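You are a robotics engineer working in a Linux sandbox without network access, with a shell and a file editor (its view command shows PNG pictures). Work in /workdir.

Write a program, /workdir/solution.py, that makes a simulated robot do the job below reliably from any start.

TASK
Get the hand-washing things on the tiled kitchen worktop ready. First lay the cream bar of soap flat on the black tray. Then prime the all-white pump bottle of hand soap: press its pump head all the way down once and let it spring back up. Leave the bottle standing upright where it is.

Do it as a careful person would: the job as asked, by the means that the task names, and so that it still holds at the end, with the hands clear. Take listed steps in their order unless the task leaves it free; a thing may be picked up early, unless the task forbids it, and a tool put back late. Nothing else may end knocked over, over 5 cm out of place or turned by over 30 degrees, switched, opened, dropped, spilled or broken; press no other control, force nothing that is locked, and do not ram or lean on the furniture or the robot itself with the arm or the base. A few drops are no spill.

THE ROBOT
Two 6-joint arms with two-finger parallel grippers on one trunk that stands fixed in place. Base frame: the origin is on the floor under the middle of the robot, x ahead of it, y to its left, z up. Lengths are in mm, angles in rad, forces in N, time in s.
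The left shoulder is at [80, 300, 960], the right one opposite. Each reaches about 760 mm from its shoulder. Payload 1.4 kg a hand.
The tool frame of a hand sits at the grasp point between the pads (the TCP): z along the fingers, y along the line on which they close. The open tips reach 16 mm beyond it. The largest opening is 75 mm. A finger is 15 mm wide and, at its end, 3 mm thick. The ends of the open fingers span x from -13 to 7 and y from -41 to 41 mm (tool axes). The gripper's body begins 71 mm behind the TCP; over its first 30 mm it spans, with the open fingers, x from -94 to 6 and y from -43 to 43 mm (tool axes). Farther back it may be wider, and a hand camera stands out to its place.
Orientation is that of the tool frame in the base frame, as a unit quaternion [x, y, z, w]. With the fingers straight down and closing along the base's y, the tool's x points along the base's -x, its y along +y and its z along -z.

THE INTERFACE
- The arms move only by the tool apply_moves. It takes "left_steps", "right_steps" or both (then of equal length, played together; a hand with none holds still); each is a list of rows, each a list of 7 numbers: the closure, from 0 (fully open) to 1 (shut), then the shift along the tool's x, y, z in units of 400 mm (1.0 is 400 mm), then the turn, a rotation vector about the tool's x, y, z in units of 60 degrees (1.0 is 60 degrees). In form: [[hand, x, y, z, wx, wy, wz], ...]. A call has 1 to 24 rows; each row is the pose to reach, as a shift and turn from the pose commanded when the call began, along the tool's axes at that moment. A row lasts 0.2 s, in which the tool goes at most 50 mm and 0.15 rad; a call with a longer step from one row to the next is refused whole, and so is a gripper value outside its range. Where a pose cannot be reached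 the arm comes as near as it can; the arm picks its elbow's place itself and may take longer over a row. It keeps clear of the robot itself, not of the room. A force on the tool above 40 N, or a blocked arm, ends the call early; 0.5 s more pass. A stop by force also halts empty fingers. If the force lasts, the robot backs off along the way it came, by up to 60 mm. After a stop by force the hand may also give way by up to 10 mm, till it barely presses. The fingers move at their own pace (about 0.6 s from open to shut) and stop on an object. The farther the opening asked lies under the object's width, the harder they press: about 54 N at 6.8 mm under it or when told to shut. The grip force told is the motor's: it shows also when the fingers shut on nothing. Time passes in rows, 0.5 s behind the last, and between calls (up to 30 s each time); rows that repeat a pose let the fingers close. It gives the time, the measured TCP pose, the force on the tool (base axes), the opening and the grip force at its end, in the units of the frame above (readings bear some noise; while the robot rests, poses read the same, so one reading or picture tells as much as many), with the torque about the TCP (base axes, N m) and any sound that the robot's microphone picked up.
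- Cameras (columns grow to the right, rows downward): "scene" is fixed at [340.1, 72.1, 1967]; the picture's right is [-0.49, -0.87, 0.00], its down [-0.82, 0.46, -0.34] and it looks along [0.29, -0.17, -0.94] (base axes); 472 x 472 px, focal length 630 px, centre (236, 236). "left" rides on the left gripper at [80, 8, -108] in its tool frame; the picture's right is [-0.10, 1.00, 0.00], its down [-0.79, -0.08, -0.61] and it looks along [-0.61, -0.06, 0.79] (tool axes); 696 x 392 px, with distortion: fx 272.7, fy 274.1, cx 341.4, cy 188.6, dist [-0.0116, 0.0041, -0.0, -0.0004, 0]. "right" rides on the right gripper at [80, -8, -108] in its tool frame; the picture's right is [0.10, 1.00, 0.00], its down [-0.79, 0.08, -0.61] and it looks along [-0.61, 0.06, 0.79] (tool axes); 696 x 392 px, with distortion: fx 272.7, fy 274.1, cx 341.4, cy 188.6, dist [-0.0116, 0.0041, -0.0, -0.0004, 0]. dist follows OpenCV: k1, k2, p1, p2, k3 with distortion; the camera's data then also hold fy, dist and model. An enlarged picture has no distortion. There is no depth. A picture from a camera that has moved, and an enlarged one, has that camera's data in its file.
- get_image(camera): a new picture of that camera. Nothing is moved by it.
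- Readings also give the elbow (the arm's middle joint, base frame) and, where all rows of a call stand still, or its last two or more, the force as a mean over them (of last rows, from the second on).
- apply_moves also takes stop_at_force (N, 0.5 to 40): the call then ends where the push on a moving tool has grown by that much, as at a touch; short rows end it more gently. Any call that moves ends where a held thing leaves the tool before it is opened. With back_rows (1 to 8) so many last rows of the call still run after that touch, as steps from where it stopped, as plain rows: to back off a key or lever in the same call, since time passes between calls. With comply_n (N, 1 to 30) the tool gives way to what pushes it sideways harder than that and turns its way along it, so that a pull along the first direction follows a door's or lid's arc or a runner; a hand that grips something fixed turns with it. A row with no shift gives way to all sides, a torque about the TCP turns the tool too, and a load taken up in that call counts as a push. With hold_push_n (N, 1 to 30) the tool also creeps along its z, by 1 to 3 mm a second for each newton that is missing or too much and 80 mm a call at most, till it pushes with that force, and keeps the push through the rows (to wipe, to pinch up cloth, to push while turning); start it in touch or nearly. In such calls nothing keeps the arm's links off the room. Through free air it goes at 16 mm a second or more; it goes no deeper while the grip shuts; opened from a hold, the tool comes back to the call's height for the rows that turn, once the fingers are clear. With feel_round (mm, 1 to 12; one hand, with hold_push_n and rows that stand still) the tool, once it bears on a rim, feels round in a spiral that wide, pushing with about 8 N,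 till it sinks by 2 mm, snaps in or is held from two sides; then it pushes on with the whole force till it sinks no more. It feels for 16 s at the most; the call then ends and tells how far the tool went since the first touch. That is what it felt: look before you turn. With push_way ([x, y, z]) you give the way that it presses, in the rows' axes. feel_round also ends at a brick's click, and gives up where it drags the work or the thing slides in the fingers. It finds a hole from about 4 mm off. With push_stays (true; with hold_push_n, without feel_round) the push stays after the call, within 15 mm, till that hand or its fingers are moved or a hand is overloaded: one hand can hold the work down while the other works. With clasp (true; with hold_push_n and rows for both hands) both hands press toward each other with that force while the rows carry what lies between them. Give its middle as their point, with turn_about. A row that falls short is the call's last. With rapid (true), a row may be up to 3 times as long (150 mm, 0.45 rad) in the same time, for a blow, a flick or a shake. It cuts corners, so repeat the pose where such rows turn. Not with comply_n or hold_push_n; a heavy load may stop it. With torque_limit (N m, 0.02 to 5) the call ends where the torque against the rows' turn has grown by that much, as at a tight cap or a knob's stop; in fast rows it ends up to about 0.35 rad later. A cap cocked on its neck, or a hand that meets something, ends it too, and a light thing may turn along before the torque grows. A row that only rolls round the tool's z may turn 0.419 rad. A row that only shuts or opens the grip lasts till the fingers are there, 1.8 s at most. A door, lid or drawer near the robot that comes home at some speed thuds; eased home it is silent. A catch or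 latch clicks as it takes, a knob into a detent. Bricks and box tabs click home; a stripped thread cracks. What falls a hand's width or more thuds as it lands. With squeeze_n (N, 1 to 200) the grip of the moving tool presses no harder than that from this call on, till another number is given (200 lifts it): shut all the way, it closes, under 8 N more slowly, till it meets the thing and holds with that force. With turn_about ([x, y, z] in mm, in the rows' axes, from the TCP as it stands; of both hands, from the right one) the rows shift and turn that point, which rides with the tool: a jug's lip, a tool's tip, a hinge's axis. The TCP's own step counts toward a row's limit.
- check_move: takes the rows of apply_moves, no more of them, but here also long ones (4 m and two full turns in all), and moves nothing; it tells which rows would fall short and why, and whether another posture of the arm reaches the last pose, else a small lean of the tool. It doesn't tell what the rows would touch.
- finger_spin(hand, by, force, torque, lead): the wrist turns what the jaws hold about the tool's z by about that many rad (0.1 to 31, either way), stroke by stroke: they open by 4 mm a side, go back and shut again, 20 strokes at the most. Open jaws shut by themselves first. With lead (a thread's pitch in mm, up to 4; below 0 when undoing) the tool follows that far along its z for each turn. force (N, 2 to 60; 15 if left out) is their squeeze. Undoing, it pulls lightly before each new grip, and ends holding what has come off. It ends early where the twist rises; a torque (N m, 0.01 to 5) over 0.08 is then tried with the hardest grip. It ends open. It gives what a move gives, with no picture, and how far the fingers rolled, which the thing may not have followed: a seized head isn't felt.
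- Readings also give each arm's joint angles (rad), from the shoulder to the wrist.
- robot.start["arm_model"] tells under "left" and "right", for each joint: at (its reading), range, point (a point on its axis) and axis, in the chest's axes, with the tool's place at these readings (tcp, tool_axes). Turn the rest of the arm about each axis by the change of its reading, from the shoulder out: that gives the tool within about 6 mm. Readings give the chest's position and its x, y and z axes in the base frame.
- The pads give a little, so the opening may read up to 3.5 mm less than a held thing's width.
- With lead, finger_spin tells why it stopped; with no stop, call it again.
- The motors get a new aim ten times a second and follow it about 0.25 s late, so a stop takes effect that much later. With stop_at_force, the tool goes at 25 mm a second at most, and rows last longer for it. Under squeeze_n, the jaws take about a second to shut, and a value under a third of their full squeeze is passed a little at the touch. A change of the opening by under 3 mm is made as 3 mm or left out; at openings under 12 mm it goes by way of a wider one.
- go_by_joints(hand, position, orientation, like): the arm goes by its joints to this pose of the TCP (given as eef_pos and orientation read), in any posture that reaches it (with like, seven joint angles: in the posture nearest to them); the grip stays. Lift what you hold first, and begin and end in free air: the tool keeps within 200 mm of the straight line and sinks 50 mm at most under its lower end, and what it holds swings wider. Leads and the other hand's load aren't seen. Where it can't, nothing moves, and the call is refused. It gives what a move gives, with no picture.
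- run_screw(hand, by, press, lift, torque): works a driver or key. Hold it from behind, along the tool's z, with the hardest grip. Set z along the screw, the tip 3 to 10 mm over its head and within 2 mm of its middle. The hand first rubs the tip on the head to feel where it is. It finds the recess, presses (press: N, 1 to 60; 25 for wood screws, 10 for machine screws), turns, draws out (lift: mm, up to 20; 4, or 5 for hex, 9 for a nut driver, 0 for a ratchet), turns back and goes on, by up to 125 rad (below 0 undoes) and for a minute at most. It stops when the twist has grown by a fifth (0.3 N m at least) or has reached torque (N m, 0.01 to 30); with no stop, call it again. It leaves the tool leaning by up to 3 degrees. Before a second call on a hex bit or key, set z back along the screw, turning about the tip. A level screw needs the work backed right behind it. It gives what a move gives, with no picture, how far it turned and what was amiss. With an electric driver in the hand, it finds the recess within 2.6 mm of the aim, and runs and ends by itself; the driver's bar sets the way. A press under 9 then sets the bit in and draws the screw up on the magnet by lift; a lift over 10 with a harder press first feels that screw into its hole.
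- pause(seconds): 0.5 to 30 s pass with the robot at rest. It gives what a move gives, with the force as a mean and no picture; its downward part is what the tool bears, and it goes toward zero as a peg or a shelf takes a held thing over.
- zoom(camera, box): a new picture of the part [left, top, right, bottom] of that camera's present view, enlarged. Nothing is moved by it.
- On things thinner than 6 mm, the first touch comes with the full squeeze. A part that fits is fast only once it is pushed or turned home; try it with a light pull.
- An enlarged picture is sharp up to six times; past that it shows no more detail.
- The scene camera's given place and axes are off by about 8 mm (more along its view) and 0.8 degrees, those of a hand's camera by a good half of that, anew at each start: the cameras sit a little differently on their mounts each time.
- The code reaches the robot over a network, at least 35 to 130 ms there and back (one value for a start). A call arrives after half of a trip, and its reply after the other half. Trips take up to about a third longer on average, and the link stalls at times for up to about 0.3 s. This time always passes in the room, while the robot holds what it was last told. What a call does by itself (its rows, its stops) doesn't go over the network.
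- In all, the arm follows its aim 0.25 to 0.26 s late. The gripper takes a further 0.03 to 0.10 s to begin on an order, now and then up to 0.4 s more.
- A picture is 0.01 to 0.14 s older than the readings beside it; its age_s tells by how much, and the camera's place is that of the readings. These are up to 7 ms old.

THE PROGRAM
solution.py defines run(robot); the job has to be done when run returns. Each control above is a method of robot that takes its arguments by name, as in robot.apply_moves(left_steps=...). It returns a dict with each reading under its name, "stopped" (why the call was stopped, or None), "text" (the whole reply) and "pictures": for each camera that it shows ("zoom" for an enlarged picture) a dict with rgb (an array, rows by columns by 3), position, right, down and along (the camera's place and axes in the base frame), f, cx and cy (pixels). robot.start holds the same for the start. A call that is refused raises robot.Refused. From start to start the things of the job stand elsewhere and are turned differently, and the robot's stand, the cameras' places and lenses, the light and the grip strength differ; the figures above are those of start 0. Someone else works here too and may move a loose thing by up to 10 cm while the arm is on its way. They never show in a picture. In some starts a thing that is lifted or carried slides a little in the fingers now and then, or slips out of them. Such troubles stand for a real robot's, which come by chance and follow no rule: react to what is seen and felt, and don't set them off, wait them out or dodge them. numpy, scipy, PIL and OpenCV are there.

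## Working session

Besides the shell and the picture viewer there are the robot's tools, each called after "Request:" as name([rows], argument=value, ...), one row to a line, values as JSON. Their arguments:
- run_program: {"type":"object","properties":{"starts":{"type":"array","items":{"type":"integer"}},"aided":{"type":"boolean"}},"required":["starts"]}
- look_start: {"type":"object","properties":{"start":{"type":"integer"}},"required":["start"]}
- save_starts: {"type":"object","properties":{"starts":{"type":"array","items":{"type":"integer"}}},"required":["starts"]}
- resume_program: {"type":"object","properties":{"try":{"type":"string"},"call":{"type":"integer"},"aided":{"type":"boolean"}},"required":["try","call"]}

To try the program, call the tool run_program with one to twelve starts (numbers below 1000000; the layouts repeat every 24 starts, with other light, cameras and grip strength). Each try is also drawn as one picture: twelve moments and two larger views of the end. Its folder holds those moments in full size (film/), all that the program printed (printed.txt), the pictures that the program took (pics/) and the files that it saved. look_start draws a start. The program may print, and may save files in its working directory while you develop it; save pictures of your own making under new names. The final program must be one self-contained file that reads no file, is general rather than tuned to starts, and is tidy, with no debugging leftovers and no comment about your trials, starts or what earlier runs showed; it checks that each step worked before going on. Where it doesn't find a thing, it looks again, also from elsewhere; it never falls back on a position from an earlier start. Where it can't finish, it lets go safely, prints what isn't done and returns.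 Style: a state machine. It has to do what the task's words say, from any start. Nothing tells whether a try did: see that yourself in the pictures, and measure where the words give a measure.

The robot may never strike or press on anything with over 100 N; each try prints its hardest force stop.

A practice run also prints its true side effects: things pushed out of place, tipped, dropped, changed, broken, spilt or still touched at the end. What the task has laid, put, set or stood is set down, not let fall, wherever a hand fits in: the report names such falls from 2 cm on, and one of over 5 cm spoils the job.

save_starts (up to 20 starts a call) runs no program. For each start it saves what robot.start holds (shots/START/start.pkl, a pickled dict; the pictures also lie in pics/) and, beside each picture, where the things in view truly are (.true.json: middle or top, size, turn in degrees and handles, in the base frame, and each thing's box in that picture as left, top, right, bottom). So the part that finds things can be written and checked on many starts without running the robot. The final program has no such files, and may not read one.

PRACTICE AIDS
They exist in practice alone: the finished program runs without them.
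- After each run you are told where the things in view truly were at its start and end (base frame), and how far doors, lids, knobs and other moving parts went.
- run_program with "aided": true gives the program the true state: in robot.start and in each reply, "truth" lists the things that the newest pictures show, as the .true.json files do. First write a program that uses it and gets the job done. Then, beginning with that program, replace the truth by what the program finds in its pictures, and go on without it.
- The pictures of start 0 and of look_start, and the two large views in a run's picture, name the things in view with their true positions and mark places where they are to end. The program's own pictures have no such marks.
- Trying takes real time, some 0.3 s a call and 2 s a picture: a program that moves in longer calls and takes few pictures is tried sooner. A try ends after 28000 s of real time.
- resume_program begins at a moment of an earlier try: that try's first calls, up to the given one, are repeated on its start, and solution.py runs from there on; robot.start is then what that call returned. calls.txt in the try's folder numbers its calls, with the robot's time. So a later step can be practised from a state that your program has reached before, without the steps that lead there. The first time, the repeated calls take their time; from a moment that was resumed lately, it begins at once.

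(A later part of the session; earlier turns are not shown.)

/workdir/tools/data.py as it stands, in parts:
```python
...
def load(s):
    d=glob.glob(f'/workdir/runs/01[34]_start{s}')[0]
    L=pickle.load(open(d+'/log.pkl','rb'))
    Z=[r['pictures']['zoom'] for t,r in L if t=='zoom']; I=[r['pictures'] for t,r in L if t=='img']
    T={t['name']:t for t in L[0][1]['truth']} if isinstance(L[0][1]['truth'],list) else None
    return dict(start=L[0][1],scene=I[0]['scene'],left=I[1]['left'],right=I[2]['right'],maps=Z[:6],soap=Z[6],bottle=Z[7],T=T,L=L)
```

```bash
cd /workdir && cat tools/pushtest.py tools/far9.py tools/ed.py tools/summ.py tools/sol_dev.py
```

```text
from plantest import *
from multiprocessing import Pool
def episode(a):
    s,seed=a; rng=np.random.default_rng(seed+100*s)
    arms,tiles,L=setup(s); H=Handiness(arms,L,tiles); t=time.time()
    if seed>=10:
        while True:
            p=L.soap+np.r_[rng.uniform(40,100)*level(rng.uniform(0,7))[:2],0]
            if H.room(p)>3 and min(a.kinematics.distance(p) for a in arms)<765: L.soap=p; break
    mu=rng.uniform(0.15,0.45); out=f'{s}/{seed} mu{mu:.1f} '
    def st(): return '('+' '.join('%.0f/%.0f'%(a.kinematics.distance(L.soap),half_turns(L.soap[2]-a.kinematics.bearing(L.soap))/DEG) for a in arms)+')'
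    out+=st()
    for it in range(13):
        G=[(c,a.hand[0]) for a in arms for h in HOLDS for p,c in [plan_grasp(a,L,h)] if p is not None]
        if G: out+=' grasp %.1f %s'%min(G); break
        f,l,c,a=min([(*plan_push(a,L,H),a) for a in arms],key=lambda x:x[2])
        if f is None: out+='| no push'; break
        n=np.linalg.norm((l-f)[:2]); w=(l-f)[None,:2]/n; ce,ra=footprint(f[None])
        L.soap=slide(L.soap,ce+rng.normal(0,2.5,2),ra,w,mu,int(round(n/PUSH_STEP)))[0,-1]
        out+=f' {a.hand[0]}{f[4]/DEG:.0f}:{n:.0f}'+st()
    return out+' %.0fs'%(time.time()-t)
if __name__=='__main__':
    for o in Pool(2).imap(episode,eval(sys.argv[1])): print(o,flush=True)
from plantest import *
import main
arms,tiles,L=setup(9); a=arms[1]; res=[]
for sw in (-42,-35,-28,-21,-14):
  for t,r,h in [(70,90,14),(72,90,16),(68,80,14),(66,70,14),(70,100,17),(66,100,14),(62,110,14)]:
    main.PUSHES=np.array([[sw,t,r,h,0]])*[DEG,DEG,DEG,1,1]
    P,W,_=push_starts(a,L.soap)
    if not len(P): continue
    ce,ra=footprint(P); C=np.array([slide(L.soap,ce+m*W[:,None,1::-1]*[-1,1],ra,W[:,:2],0.25,20)[:,-1] for m in(-2,2)])
    d=np.min([k.kinematics.distance(C) for k in arms],0).max(0); b=hand_balls(0)
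    low=L.clearance(a,P,b,['bottle','pump']); bot=L.clearance(a,P,b,LOW_THINGS)+10
    ok=(d<760)&(low>=0)&(bot>-12)
    if ok.any():
        k=np.flatnonzero(ok)[np.argmax(bot[ok])]; print(sw,t,r,h,'n',ok.sum(),'bottle gap %.1f low %.1f -> d %.0f'%(bot[k],low[k],d[k]),P[k]*P6,'way %.0f'%np.degrees(np.arctan2(W[k,1],W[k,0])),'best d %.0f'%d[ok].min())
for sw in (-35,-28,-21,-14,0,14,28):
  out=[]
  for t,r,h in [(70,90,14),(72,90,16),(68,80,14),(62,65,10)]:
    d=np.arange(600,820,1.0); b=a.kinematics.bearing(L.soap)
    P=poses_at(a.kinematics.base*[1,1,0]+d[:,None]*level(b)+(TOP+h)*UP,b+sw*DEG,t*DEG,r*DEG); k=np.flatnonzero(np.isfinite(strain(a,raised(P,15))))[-1]
    out.append('%d/%d: %.0f (%.1f)'%(t,r,d[k],L.clearance(a,P[k],hand_balls(0),['soap','rim','floor','bottle','pump'])))
  print(sw,out)
def sub(path, old, new):
    path='/workdir/parts/'+{1:'p1_base',2:'p2_vision',3:'p3_tiles',4:'p4_arm',5:'p5_plan',6:'p6_job'}[path]+'.py' if isinstance(path,int) else path
    s=open(path).read()
    assert s.count(old)==1, (path, s.count(old), old)
    open(path,'w').write(s.replace(old,new))
def cut(path, first, nxt, new):
    """replace from the text `first` up to (not including) `nxt`"""
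    path='/workdir/parts/'+{1:'p1_base',2:'p2_vision',3:'p3_tiles',4:'p4_arm',5:'p5_plan',6:'p6_job'}[path]+'.py' if isinstance(path,int) else path
    s=open(path).read()
    assert s.count(first)==1, (path, s.count(first), first)
    a=s.index(first); b=len(s) if nxt is None else s.index(nxt,a+1)
    open(path,'w').write(s[:a]+new+s[b:])
"""one line per run: states, troubles, press"""
import sys,glob,re
for d in sorted(sum([glob.glob(f'/workdir/runs/{a}*') for a in sys.argv[1:]],[]),key=lambda d:(d.split('/')[-1][:3],int(d.split('start')[-1]))):
    out=[]
    for l in open(d+'/trace.txt'):
        w=l.split()
        if l.startswith('>') and w[1] in('pick','push','drag','put','search','give_up','aim'): out.append(w[1]+(w[3][0].upper() if len(w)>3 else ''))
        elif 'TROUBLE' in l: out.append('!'+l.strip()[8:58]+'!')
        elif len(w)>1 and w[1]=='contact': out.append('c'+''.join(l.split('contact')[1].split(']')[0].split()[1:]))
        elif len(w)>1 and w[1]=='pressed': out.append('F'+l.split(']')[1][1:20].strip())
        elif len(w)>1 and w[1]=='drift': out.append('d'+''.join(w[3:]))
        elif 'Traceback' in l: out.append('CRASH')
    print(d.split('/')[-1].replace('start',''),' '.join(out)[:420])
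import sys
sys.path.insert(0,'/workdir')
import dev
def run(robot):
    dev.run(robot)
```

```bash
cd /workdir && cat parts/p1*.py parts/p4*.py
```

```text
"""Lay the bar of soap flat on the tray, then prime the pump bottle with one full stroke.

Places are kept in the frame of the overhead camera. Each arm is tied to that frame by
finding the worktop's tile pattern in its own camera. Lengths are in mm, angles in rad.
"""
import copy
import itertools
from dataclasses import dataclass

import cv2
import numpy as np
from scipy.optimize import least_squares, minimize
from scipy.spatial.transform import Rotation

DEG = np.pi / 180
UP = np.array([0.0, 0.0, 1.0])

# The worktop and the things on it.
TOP = 880.0
FRONT = 520.0
BACK = 1000.0
SOAP_HALF = np.array([37.5, 24.0])
SOAP_HEIGHT = 24.0
SOAP_CORNER = 10.0
SOAP_WEIGHT = 0.8
TRAY_HALF = np.array([150.0, 100.0])
TRAY_CORNER = 18.0
TRAY_FLOOR = TOP + 5
TRAY_RIM = TOP + 18
TRAY_WALL = 6.0
BOTTLE_HALF = np.array([25.0, 25.0])
BOTTLE_HEIGHT = 120.0
PUMP_HEIGHT = 172.0
PUMP_RADIUS = 11.5
SPOUT = 45.0
PUMP_STROKE = 13.0
HEAD = TRAY_FLOOR + PUMP_HEIGHT
TOUCH_FORCE = 2.5
PRESS_FORCE = 25.0
PRESS_OPENING = 8.0

# The arm: links from the shoulder to the wrist, and places in the tool frame.
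LINKS = np.array([[0.0, 0.0, 264.0], [-60.0, 0.0, 245.0], [0.0, 0.0, 74.0]])
SHOULDER = np.array([20.0, 0.0, 0.0])
WRIST_TO_TCP = np.array([44.0, 0.0, 166.0])
STIFFNESS = np.array([80e3, 80e3, 80e3, 10e3, 10e3, 10e3])  # N mm / rad
PLAY = np.radians([0.22, 0.87, 0.5, 0.37, 0.2, 0.22])  # how far friction keeps a joint behind its aim
LEAST_BEND = 0.34  # a straighter arm truly reaches no farther, and strays from its readings
SAG = 0.1  # the empty hand hangs as if it bore so many newtons
TIP = np.array([3.0, 0.0, 16.0])
UNDERSIDE = 7.0  # the x of the fingers' flat side
OPENING = 75.0


class Trouble(Exception):
    """A step did not work out."""


class NotInSight(Trouble):
    """A thing was not found."""


# ---------------------------------------------------------------- geometry

def turn(axis, angle):
    """Rotation matrices about the x (0), y (1) or z (2) axis."""
    angle = np.asarray(angle, float)
    i, j = (axis + 1) % 3, (axis + 2) % 3
    R = np.zeros(angle.shape + (3, 3))
    R[..., axis, axis] = 1
    R[..., i, i] = R[..., j, j] = np.cos(angle)
    R[..., j, i] = np.sin(angle)
    R[..., i, j] = -np.sin(angle)
    return R


def apply(R, v):
    return np.einsum('...ij,...j->...i', R, v)


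def transposed(R):
    return np.swapaxes(R, -1, -2)


def matrix(rotvec):
    rotvec = np.asarray(rotvec, float)
    return Rotation.from_rotvec(rotvec.reshape(-1, 3)).as_matrix().reshape(rotvec.shape + (3,))


def rotvec(R):
    return Rotation.from_matrix(R.reshape(-1, 3, 3)).as_rotvec().reshape(R.shape[:-1])


def attitude(heading, tilt, roll=0.0):
    """Tool axes for fingers that lean by tilt from straight down toward heading."""
    return turn(2, heading) @ turn(1, np.pi - np.asarray(tilt)) @ turn(2, roll)


def level(heading):
    """The level unit vector with this heading."""
    heading = np.asarray(heading, float)
    return np.stack([np.cos(heading), np.sin(heading), 0 * heading], -1)


def half_turns(angle):
    """The angle less whole half turns, between -90 and 90 degrees."""
    return (angle + np.pi / 2) % np.pi - np.pi / 2


def combinations(*values):
    """All combinations of the values, as one flat array for each."""
    return [a.ravel() for a in np.meshgrid(*values, indexing='ij')]


def local(place, points):
    """Level coordinates of points along and across a thing at place = (x, y, yaw)."""
    place = np.asarray(place, float)
    d = points[..., :2] - place[..., :2]
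    c, s = np.cos(place[..., 2]), np.sin(place[..., 2])
    return np.stack([c * d[..., 0] + s * d[..., 1], c * d[..., 1] - s * d[..., 0]], -1)


def placed(place, points):
    """Points given relative to a thing at place = (x, y, yaw), in the base frame."""
    place = np.asarray(place, float)
    return apply(turn(2, place[..., 2]), points) + place * [1, 1, 0]


def outside(uv, half, corner):
    """Signed distance from a rectangle with rounded corners."""
    d = np.abs(uv) - half + corner
    return np.linalg.norm(np.maximum(d, 0), axis=-1) + np.minimum(d.max(-1), 0) - corner


def outline(half, corner, z=0.0, steps=4):
    """Corner points of a level rectangle with rounded corners."""
    arcs = []
    for k, sign in enumerate(([1, 1], [-1, 1], [-1, -1], [1, -1])):
        arc = corner * level((k + np.linspace(0, 1, steps)) * np.pi / 2)
        arcs.append(arc + np.r_[(half - corner) * sign, z])
    return np.concatenate(arcs)


class Kinematics:
    """Closed-form model of one arm; all joint angles are zero when it points straight up."""
    JOINTS = [0, 1, 3, 4, 5, 6]
    ZERO = np.array([0, 0, 0, 0, np.pi / 2, 0])
    STRAIGHT = np.arctan2(-LINKS[1, 0], LINKS[1, 2])

    def __init__(self, start, hand):
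        model = start['arm_model'][hand]
        mirror = np.sign(model['axis'][0][2])
        self.sign = np.array([mirror, 1, 1, 1, mirror, mirror])
        self.base = np.r_[model['point'][0][:2], model['point'][1][2]] + start['chest position']
        ends = [self.angles(end) for end in np.transpose(model['range'])]
        self.low, self.high = np.min(ends, 0), np.max(ends, 0)
        self.low[2] = self.STRAIGHT + LEAST_BEND

    def angles(self, readings):
        return (np.asarray(readings)[self.JOINTS] - self.ZERO) * self.sign

    def chain(self, q):
        """Tool place and axes, and a point on each joint's axis with its direction."""
        yaw = turn(2, q[..., 0])
        points = [np.broadcast_to(self.base, q.shape[:-1] + (3,)), self.base + yaw @ SHOULDER]
        for link, pitch in zip(LINKS, np.moveaxis(np.cumsum(q[..., 1:4], -1), -1, 0)):
            frame = yaw @ turn(1, pitch)
            points.append(points[-1] + frame @ link)
        R = frame @ turn(0, q[..., 4]) @ turn(2, q[..., 5])
        axes = [yaw[..., 2]] + 3 * [yaw[..., 1]] + [frame[..., 0], R[..., 2]]
        return points[-1] + R @ WRIST_TO_TCP, R, np.stack(points + points[-1:], -2), np.stack(axes, -2)

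    def forward(self, q):
        return self.chain(q)[:2]

    def jacobian(self, q, point=np.zeros(3)):
        p, R, points, axes = self.chain(q)
        lever = (p + apply(R, point))[..., None, :] - points
        return transposed(np.concatenate([np.cross(axes, lever), axes], -1))

    def inverse(self, p, R):
        """Joint angles for a tool pose, with the elbow up; straight where it is too far."""
        wrist = p - R @ WRIST_TO_TCP - self.base
        yaw = np.arctan2(wrist[..., 1], wrist[..., 0])
        M = turn(2, -yaw) @ R
        pitch = np.arctan2(M[..., 0, 2], M[..., 2, 2]) % (2 * np.pi)
        swing = -np.arcsin(np.clip(M[..., 1, 2], -1, 1))
        roll = np.arctan2(M[..., 1, 0], M[..., 1, 1])
        out = np.hypot(wrist[..., 0], wrist[..., 1]) - SHOULDER[0] - LINKS[2, 2] * np.sin(pitch)
        rise = wrist[..., 2] - LINKS[2, 2] * np.cos(pitch)
        upper, fore = np.linalg.norm(LINKS[:2], axis=1)
        bend = np.arccos(np.clip((out ** 2 + rise ** 2 - upper ** 2 - fore ** 2) / (2 * upper * fore), -1, 1))
        shoulder = np.arctan2(out, rise) - np.arctan2(fore * np.sin(bend), upper + fore * np.cos(bend))
        elbow = bend + self.STRAIGHT
        return np.stack([yaw, shoulder, elbow, pitch - shoulder - elbow, swing, roll], -1)

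    def bent(self, q):
        """The posture with the elbow kept from straight and the hand's height and attitude as they are."""
        return q + np.multiply.outer(np.maximum(self.low[2] - q[..., 2], 0), [0, -0.49, 1, -0.51, 0, 0])

    def give(self, q, force, point=TIP):
        """How far the soft joints' aims have to lead for this point of the hand to push upward with this force."""
        return self.jacobian(q, point)[..., 2, :] * np.asarray(force)[..., None] / STIFFNESS

    def slack(self, q):
        """How far the joints are from their limits."""
        return np.minimum(q - self.low, self.high - q).min(-1)

    def bearing(self, p):
        return np.arctan2(p[..., 1] - self.base[1], p[..., 0] - self.base[0])

    def distance(self, p):
        return np.linalg.norm(p[..., :2] - self.base[:2], axis=-1)


# ---------------------------------------------------------------- moving an arm

# The hand as balls (x, y, z, radius) in the tool frame; a finger's y counts from its pad.
FINGER_BALLS = np.array([[3, 1, 13, 3], [2, 2, 3, 4.5], [0, 3, -8, 6], [-1, 4, -20, 7], [-2, 8, -35, 8],
                         [-6, 1, 9, 3], [-3, 13, -52, 9], [-3, 17, -66, 9], [-17, 2, -4, 4], [-30, 4, -22, 6],
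                         [-52, 8, -42, 8], [-75, 14, -62, 12]])
BODY_BALLS = np.r_[np.transpose(combinations([-86, -44, -2], [-35, 0, 35], [-79], [9])),
                   np.transpose(combinations([-82, -6], [-32, 32], [-97], [13])),
                   [[80, -10, -108, 19], [80, 10, -108, 19], [55, 0, -115, 14], [28, 0, -118, 15],
                    [-44, 0, -125, 36], [-44, 0, -166, 40]]]
FOREARM_RADIUS = 39.0
LEEWAY = 12.0


def hand_balls(opening):
    fingers = [(FINGER_BALLS + [0, opening / 2, 0, 0]) * [1, side, 1, 1] for side in (1, -1)]
    return np.vstack(fingers + [BODY_BALLS])


def line(poses, steps):
    """Poses along straight legs through the given ones, without the first."""
    poses = np.asarray(poses, float)
    shares = np.linspace(0, 1, steps + 1)[1:, None]
    return np.concatenate([a + (b - a) * shares for a, b in zip(poses[:-1], poses[1:])])


def tool_frame(pose):
    """Place and axes of the tool for a pose: the fingertip's x, y, z, then heading, tilt and roll."""
    R = attitude(pose[..., 3], pose[..., 4], pose[..., 5])
    return pose[..., :3] - R @ TIP, R


def poses_at(points, heading, tilt, roll=0.0):
    return np.stack(np.broadcast_arrays(*np.moveaxis(points, -1, 0), heading, tilt, roll), -1)


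def raised(pose, height):
    return pose + np.multiply.outer(height, [0, 0, 1, 0, 0, 0])


class Calibration:
    """How an arm truly stands: offsets of its six joints and its base, which vary with posture."""
    STEADY = np.r_[np.radians([1.2, 1.0, 1.2, 3.5, 2.5, 2.5]), 16, 16, 4] ** 2
    VARYING = np.r_[np.full(3, 0.4 * DEG), np.full(3, 0.8 * DEG), 1.5, 1.5, 1] ** 2
    NOISE = np.r_[0.8, 0.8, 0.8, np.full(3, 0.4 * DEG)] ** 2
    REACH = 0.7

    def __init__(self, kinematics):
        self.kinematics = kinematics
        self.postures, self.frames, self.weights = np.zeros((0, 6)), [], np.zeros((0, 9))

    def covariance(self, q):
        likeness = np.exp(-((q[..., None, :] - self.postures) ** 2).sum(-1) / (2 * self.REACH ** 2))
        return self.STEADY + likeness[..., None] * self.VARYING

    def offsets(self, q):
        return (self.covariance(q) * self.weights).sum(-2)

    def frame(self, q):
        """The true place and axes of the tool at these joint readings."""
        offsets = self.offsets(q)
        p, R = self.kinematics.forward(q + offsets[..., :6])
        return p + offsets[..., 6:], R

    def readings(self, p, R):
        """The joint readings at which the tool is truly at this place."""
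        q = self.kinematics.inverse(p, R)
        for _ in range(3):
            offsets = self.offsets(q)
            q = self.kinematics.inverse(p - offsets[..., 6:], R) - offsets[..., :6]
        return q

    def learn(self, q, p, R):
        """Take in that the tool was seen at this place with these joint readings."""
        self.postures, self.weights = np.vstack([self.postures, q]), np.vstack([self.weights, np.zeros(9)])
        self.frames.append((p, R))
        n = len(self.frames)
        seen_p, seen_R = map(np.array, zip(*self.frames))
        for _ in range(3):
            offsets = self.offsets(self.postures)
            p, R = self.frame(self.postures)
            H = np.dstack([self.kinematics.jacobian(self.postures + offsets[:, :6]), np.tile(np.eye(6, 3), (n, 1, 1))])
            misses = np.c_[seen_p - p, rotvec(seen_R @ transposed(R))] + apply(H, offsets)
            gram = np.einsum('iak,ijk,jbk->iajb', H, self.covariance(self.postures), H).reshape(6 * n, 6 * n)
            shares = np.linalg.solve(gram + np.diag(np.tile(self.NOISE, n)), misses.ravel())
            self.weights = apply(transposed(H), shares.reshape(n, 6))


class Arm:
    """One arm with its gripper and camera. Its poses are true ones, in the overhead camera's frame."""

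    def __init__(self, robot, hand):
        self.robot, self.hand = robot, hand
        self.kinematics = Kinematics(robot.start, hand)
        self.calibration = Calibration(self.kinematics)
        self.closure = 0.0
        self.note(robot.start)
        self.aim = self.q
        p, R = self.kinematics.forward(self.q)
        view = View(robot.start['pictures'][hand])
        self.first_view = view.moved(R.T @ (view.p - p), R.T @ view.R)
        self.camera_place = self.first_view.p
        outward = np.sign(self.kinematics.base[1]) * 10 * DEG
        self.home = np.r_[self.kinematics.base[:2] + 320 * level(outward)[:2], 985, outward, 35 * DEG, 0]

    def note(self, reply):
        self.q = self.kinematics.angles(reply[self.hand + '_joint angles'])
        self.opening = reply[self.hand + '_opening']

    def pose(self):
        p, R = self.calibration.frame(self.q)
        return np.r_[p + R @ TIP, np.arctan2(R[1, 2], R[0, 2]), np.arccos(-R[2, 2]), np.arctan2(R[2, 1], -R[2, 0])]

    def base_offset(self):
        return self.calibration.offsets(self.q)[6:]

    def joints(self, pose):
        """The true joint angles for these poses."""
        p, R = tool_frame(pose)
        return self.kinematics.inverse(p - self.base_offset(), R)

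    def readings(self, pose):
        return self.kinematics.bent(self.calibration.readings(*tool_frame(pose)))

    def holds_soap(self):
        return self.closure == 1 and 2 * SOAP_HALF[1] - 8 < self.opening < 2 * SOAP_HALF[1] + 12

    def balls(self):
        """The arm and what it holds as generous balls (x, y, z, radius)."""
        p, R, joints, _ = self.kinematics.chain(self.q + self.calibration.offsets(self.q)[:6])
        links, hand = line(joints[1:5], 6), hand_balls(self.opening)
        if self.holds_soap():
            hand = np.r_[hand, [[*TIP, 40]]]
        return np.c_[np.r_[links, p + hand[:, :3] @ R.T] + self.base_offset(),
                     np.r_[np.full(len(links), 50), hand[:, 3] + 10]]

    def send(self, aims, **options):
        """Play one row for each set of joint aims. Gives why the robot stopped, or None."""
        for first in range(0, len(aims), 24):
            p0, R0 = self.kinematics.forward(self.aim)
            part = self.kinematics.bent(aims[first:first + 24])
            p, R = self.kinematics.forward(part)
            rows = np.c_[np.full(len(p), self.closure), (p - p0) @ R0 / 400, rotvec(R0.T @ R) / (60 * DEG)]
            reply = self.robot.apply_moves(**{self.hand + '_steps': rows.tolist()}, **options)
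            self.note(reply)
            self.aim = self.q if reply['stopped'] else part[-1]
            if reply['stopped']:
                return reply['stopped']
        return None

    def follow(self, aims, stride):
        """Go through these joint aims: at most stride mm a row, slowly near full reach, gently at both ends."""
        aims = self.kinematics.bent(np.vstack([self.aim, aims]))
        p, R = self.kinematics.forward(aims)
        lengths = np.max([np.linalg.norm(np.diff(p, axis=0), axis=1),
                          330 * np.linalg.norm(rotvec(transposed(R[:-1]) @ R[1:]), axis=1),
                          160 * np.abs(np.diff(aims, axis=0)).max(1),
                          10 * stride * np.abs(np.diff(1 / (aims[:, 2] - Kinematics.STRAIGHT)))], 0)
        way = np.r_[0, np.cumsum(lengths + 1e-6)]
        strides = np.r_[0.5, np.ones(int(way[-1] / stride)), 0.5]
        marks = np.r_[np.cumsum(strides) / strides.sum(), 1] * way[-1]
        stopped = self.send(np.transpose([np.interp(marks, way, joint) for joint in aims.T]))
        if stopped:
            raise Trouble(f'the {self.hand} arm {stopped}')

    def sag(self, q):
        """How far the aims have to lead to bear the hand and what it holds."""
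        return self.kinematics.give(q, SAG + SOAP_WEIGHT * self.holds_soap())

    def move(self, *poses, stride=30):
        """Move along straight legs through these poses; the aims lead by the joints' friction and sag."""
        goals = self.readings(line([self.pose(), *poses], max(32 // len(poses), 2)))
        lead, aims = self.aim - self.q - self.sag(self.q), []
        for goal, step in zip(goals, np.diff([self.q, *goals], axis=0)):
            lead = np.clip(lead + 3 * step, -PLAY, PLAY)
            aims.append(goal + lead)
        self.follow(aims + self.sag(goals), stride)

    def settle(self, pose, tolerance=2.0):
        """Shift the aim until the fingertip has come to rest at this pose."""
        goal = self.readings(pose)
        for _ in range(5):
            if np.linalg.norm(self.kinematics.jacobian(goal, TIP)[:3] @ (goal - self.q)) < tolerance:
                break
            self.follow([self.aim + goal - self.q], 10)

    def rise(self, pose):
        """Lift the hand to this pose, wherever a stop may have left its aim, and take the aim up from there."""
        self.move(pose, stride=8)
        for _ in range(6):
            if self.pose()[2] > pose[2] - 5:
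                resting = self.q + self.sag(self.q)
                self.aim = np.clip(self.aim, resting - PLAY, resting + PLAY)
                return
            self.follow([self.aim + self.readings(pose) - self.q], 8)
        raise Trouble(f'the {self.hand} hand does not rise')

    def go_home(self):
        """Go the last stretch to the home pose by the joints, which also fixes the aim anew."""
        p, R = tool_frame(self.home)
        self.note(self.robot.go_by_joints(hand=self.hand, position=p.tolist(),
                                          orientation=Rotation.from_matrix(R).as_quat().tolist()))
        self.aim = self.kinematics.inverse(p, R)

    def grip(self, closure):
        self.closure = closure
        self.send(np.tile(self.aim, (5, 1)))

    def let_go(self):
        """Open the fingers a little if they grip anything."""
        if self.closure == 1 and self.opening > 2:
            self.grip(max(1 - (self.opening + LEEWAY) / OPENING, 0))

    def picture(self):
        """What the hand's camera sees, placed where the arm is thought to be."""
        p, R = self.calibration.frame(self.q)
        view = View(self.robot.get_image(camera=self.hand)['pictures'][self.hand])
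        return view.moved(p + R @ self.camera_place, R @ self.first_view.R)

    def find_fingers(self):
        """Correct the camera's place on the hand by where it sees the open fingers."""
        view = self.picture().moved(self.first_view.p, self.first_view.R)
        offset, merit = finger_offset([self.first_view, view])
        if merit > 0.3:
            self.camera_place = self.first_view.p - offset

    def look(self, tiles):
        """A picture from the hand, and whether its tiles told where the hand truly is."""
        p, R = self.calibration.frame(self.q)
        fingers = hand_balls(self.opening)[:2 * len(FINGER_BALLS)]
        expected = self.picture().behind(np.c_[p + fingers[:, :3] @ R.T, fingers[:, 3] + 3])
        view = tiles.locate(expected)
        if view is None:
            return expected, False
        R = view.R @ self.first_view.R.T
        self.calibration.learn(self.q, view.p - R @ self.camera_place, R)
        return view, True
```

```bash
cd /workdir && cat tools/plantest.py && python3 - <<'E'
import pickle,numpy as np
np.set_printoptions(precision=0,suppress=True,linewidth=200)
L=pickle.load(open('tools/layouts.pkl','rb'))
print(type(L))
for k in (L if isinstance(L,dict) else range(len(L))):
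    v=L[k]
    print(k,str(v)[:200])
E
```

```text
import sys,time,pickle; sys.path[:0]=['/workdir','/workdir/tools']
from main import *; from data import *; from mont import *
np.set_printoptions(precision=0,suppress=True,linewidth=200)
LAY=pickle.load(open('/workdir/tools/layouts.pkl','rb'))
class Rb: pass
D=np.array([1,1,1/DEG]); P6=np.array([1,1,1,1/DEG,1/DEG,1/DEG])
def setup(s):
    d=load(s); r=Rb(); r.start=d['start']; arms=[Arm(r,h) for h in('left','right')]
    tiles=Tiles([View(m) for m in d['maps']]); v=View(d['scene']); tray=fit_tray(v,tray_places(v)[0][1])[0]
    e=np.r_[tray[:2]-LAY[s]['tray'][:2],0]
    class T:
        def room(self,p): return tiles.room(p[...,:2]+e[:2])
    return arms,T(),Layout(LAY[s]['tray'],LAY[s]['bottle'],LAY[s]['soap'])
if __name__=='__main__':
  for s in map(int,sys.argv[1:]) if sys.argv[1:] else range(24):
    arms,tiles,L=setup(s); t=time.time(); out=f'{s}: '
    for it in range(9):
        try: H=Handiness(arms,L,tiles)
        except Trouble as e: out+=str(e); break
        if it==0: out+='placers '+''.join(a.hand[0] for a in H.placers)+' room %.0f '%H.room(L.soap)
        G=[(c,a,h,p) for a in arms for h in HOLDS for p,c in [plan_grasp(a,L,h)] if p is not None]
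        F=sorted([(c+c2,c,a.hand,h,pp,pl) for c,a,h,p in G if a in H.placers for pp,pl,c2 in [plan_put_on_tray(a,L,h)] if pp is not None],key=lambda x:x[0])
        if F:
            c,c1,hand,h,pp,pl=F[0]; out+=f'| {hand[0]} tray {c1:.1f}+{c-c1:.1f} t{h.tilt/DEG:.0f}->{pp[4]/DEG:.0f} z{pp[2]:.0f}'; break
        if G:
            c,a,h,p=min(G,key=lambda x:x[0]); pp,pl,c2=plan_put_on_tiles(a,L,h,H)
            if pp is not None: out+=f'| {a.hand[0]} relay {c:.1f}+{c2:.1f} {pl*D}'; L.soap=pl; continue
        f,l,c,a=min([(*plan_push(a,L,H),a) for a in arms],key=lambda x:x[2])
        if f is None: out+='| no push'; break
        n=np.linalg.norm((l-f)[:2]); w=(l-f)[None,:2]/n; ce,ra=footprint(f[None]); h0=H(L.soap,arms)
        L.soap=slide(L.soap,ce,ra,w,0.25,int(round(n/PUSH_STEP)))[0,-1]
        out+=f'| {a.hand[0]} push t{f[4]/DEG:.0f} {n:.0f}mm {h0:.0f}->{H(L.soap,arms):.0f} '
    print(out,'%.1fs'%(time.time()-t))
  print(H.reach)
<class 'list'>
0 {'soap': array([654.,  75.,  -1.]), 'tray': array([ 729., -204.,    2.]), 'bottle': array([ 732., -154.,   -0.]), 'spout': array([ 0., -8.])}
1 {'soap': array([548., 132.,  -0.]), 'tray': array([ 726., -115.,   -2.]), 'bottle': array([ 712., -163.,    3.]), 'spout': array([3., 8.])}
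2 {'soap': array([627.,  86.,  -2.]), 'tray': array([ 636., -260.,   -1.]), 'bottle': array([ 647., -309.,   -3.]), 'spout': array([-2.,  8.])}
3 {'soap': array([633.,  73.,   3.]), 'tray': array([ 655., -214.,   -2.]), 'bottle': array([ 647., -263.,    3.]), 'spout': array([1., 8.])}
4 {'soap': array([648.,  49.,   0.]), 'tray': array([ 637., -198.,   -1.]), 'bottle': array([ 662., -242.,   -3.]), 'spout': array([-4.,  8.])}
5 {'soap': array([551., 111.,   3.]), 'tray': array([ 652., -134.,    1.]), 'bottle': array([ 695., -109.,   -1.]), 'spout': array([-7., -4.])}
6 {'soap': array([663.,   4.,  -1.]), 'tray': array([ 630., -183.,    3.]), 'bottle': array([ 580., -178.,    1.]), 'spout': array([ 8., -1.])}
7 {'soap': array([662., 118.,  -0.]), 'tray': array([ 701., -107.,   -2.]), 'bottle': array([ 700., -157.,    3.]), 'spout': array([0., 8.])}
8 {'soap': array([769., 171.,  -2.]), 'tray': array([ 623., -199.,   -1.]), 'bottle': array([ 652., -240.,   -3.]), 'spout': array([-4.,  7.])}
9 {'soap': array([769., -13.,  -2.]), 'tray': array([ 644., -248.,    2.]), 'bottle': array([ 645., -198.,   -0.]), 'spout': array([ 0., -8.])}
10 {'soap': array([688.,  63.,   2.]), 'tray': array([ 672., -284.,    2.]), 'bottle': array([ 654., -237.,    0.]), 'spout': array([ 3., -8.])}
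11 {'soap': array([679.,  39.,   2.]), 'tray': array([ 636., -213.,   -0.]), 'bottle': array([ 686., -219.,   -2.]), 'spout': array([-8.,  1.])}
12 {'soap': array([632., 170.,   1.]), 'tray': array([ 685., -177.,    2.]), 'bottle': array([ 665., -131.,    0.]), 'spout': array([ 3., -8.])}
13 {'soap': array([658.,  71.,   1.]), 'tray': array([ 687., -121.,   -3.]), 'bottle': array([ 637., -121.,    2.]), 'spout': array([8., 0.])}
14 {'soap': array([765., 109.,  -2.]), 'tray': array([ 699., -100.,   -0.]), 'bottle': array([ 748., -108.,   -2.]), 'spout': array([-8.,  1.])}
15 {'soap': array([587.,  75.,   2.]), 'tray': array([ 742., -166.,    2.]), 'bottle': array([ 725., -119.,    0.]), 'spout': array([ 3., -8.])}
16 {'soap': array([623.,  64.,   2.]), 'tray': array([ 739., -241.,    2.]), 'bottle': array([ 742., -191.,   -0.]), 'spout': array([-1., -8.])}
17 {'soap': array([576.,  88.,   2.]), 'tray': array([ 783., -122.,   -2.]), 'bottle': array([ 760., -166.,    3.]), 'spout': array([4., 7.])}
18 {'soap': array([627., -74.,  -1.]), 'tray': array([ 653., -277.,   -3.]), 'bottle': array([ 603., -280.,    2.]), 'spout': array([8., 1.])}
19 {'soap': array([681., 184.,  -3.]), 'tray': array([659., -89.,   3.]), 'bottle': array([615., -67.,   1.]), 'spout': array([ 7., -3.])}
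20 {'soap': array([691., 161.,   1.]), 'tray': array([709., -28.,   0.]), 'bottle': array([758., -18.,   0.]), 'spout': array([-8., -1.])}
21 {'soap': array([626., 120.,  -1.]), 'tray': array([ 633., -220.,   -3.]), 'bottle': array([ 588., -241.,    2.]), 'spout': array([8., 3.])}
22 {'soap': array([688., 101.,  -0.]), 'tray': array([ 794., -136.,   -1.]), 'bottle': array([ 806., -185.,   -3.]), 'spout': array([-2.,  8.])}
23 {'soap': array([635., 108.,  -2.]), 'tray': array([ 670., -145.,    0.]), 'bottle': array([ 720., -138.,   -1.]), 'spout': array([-8., -1.])}
```

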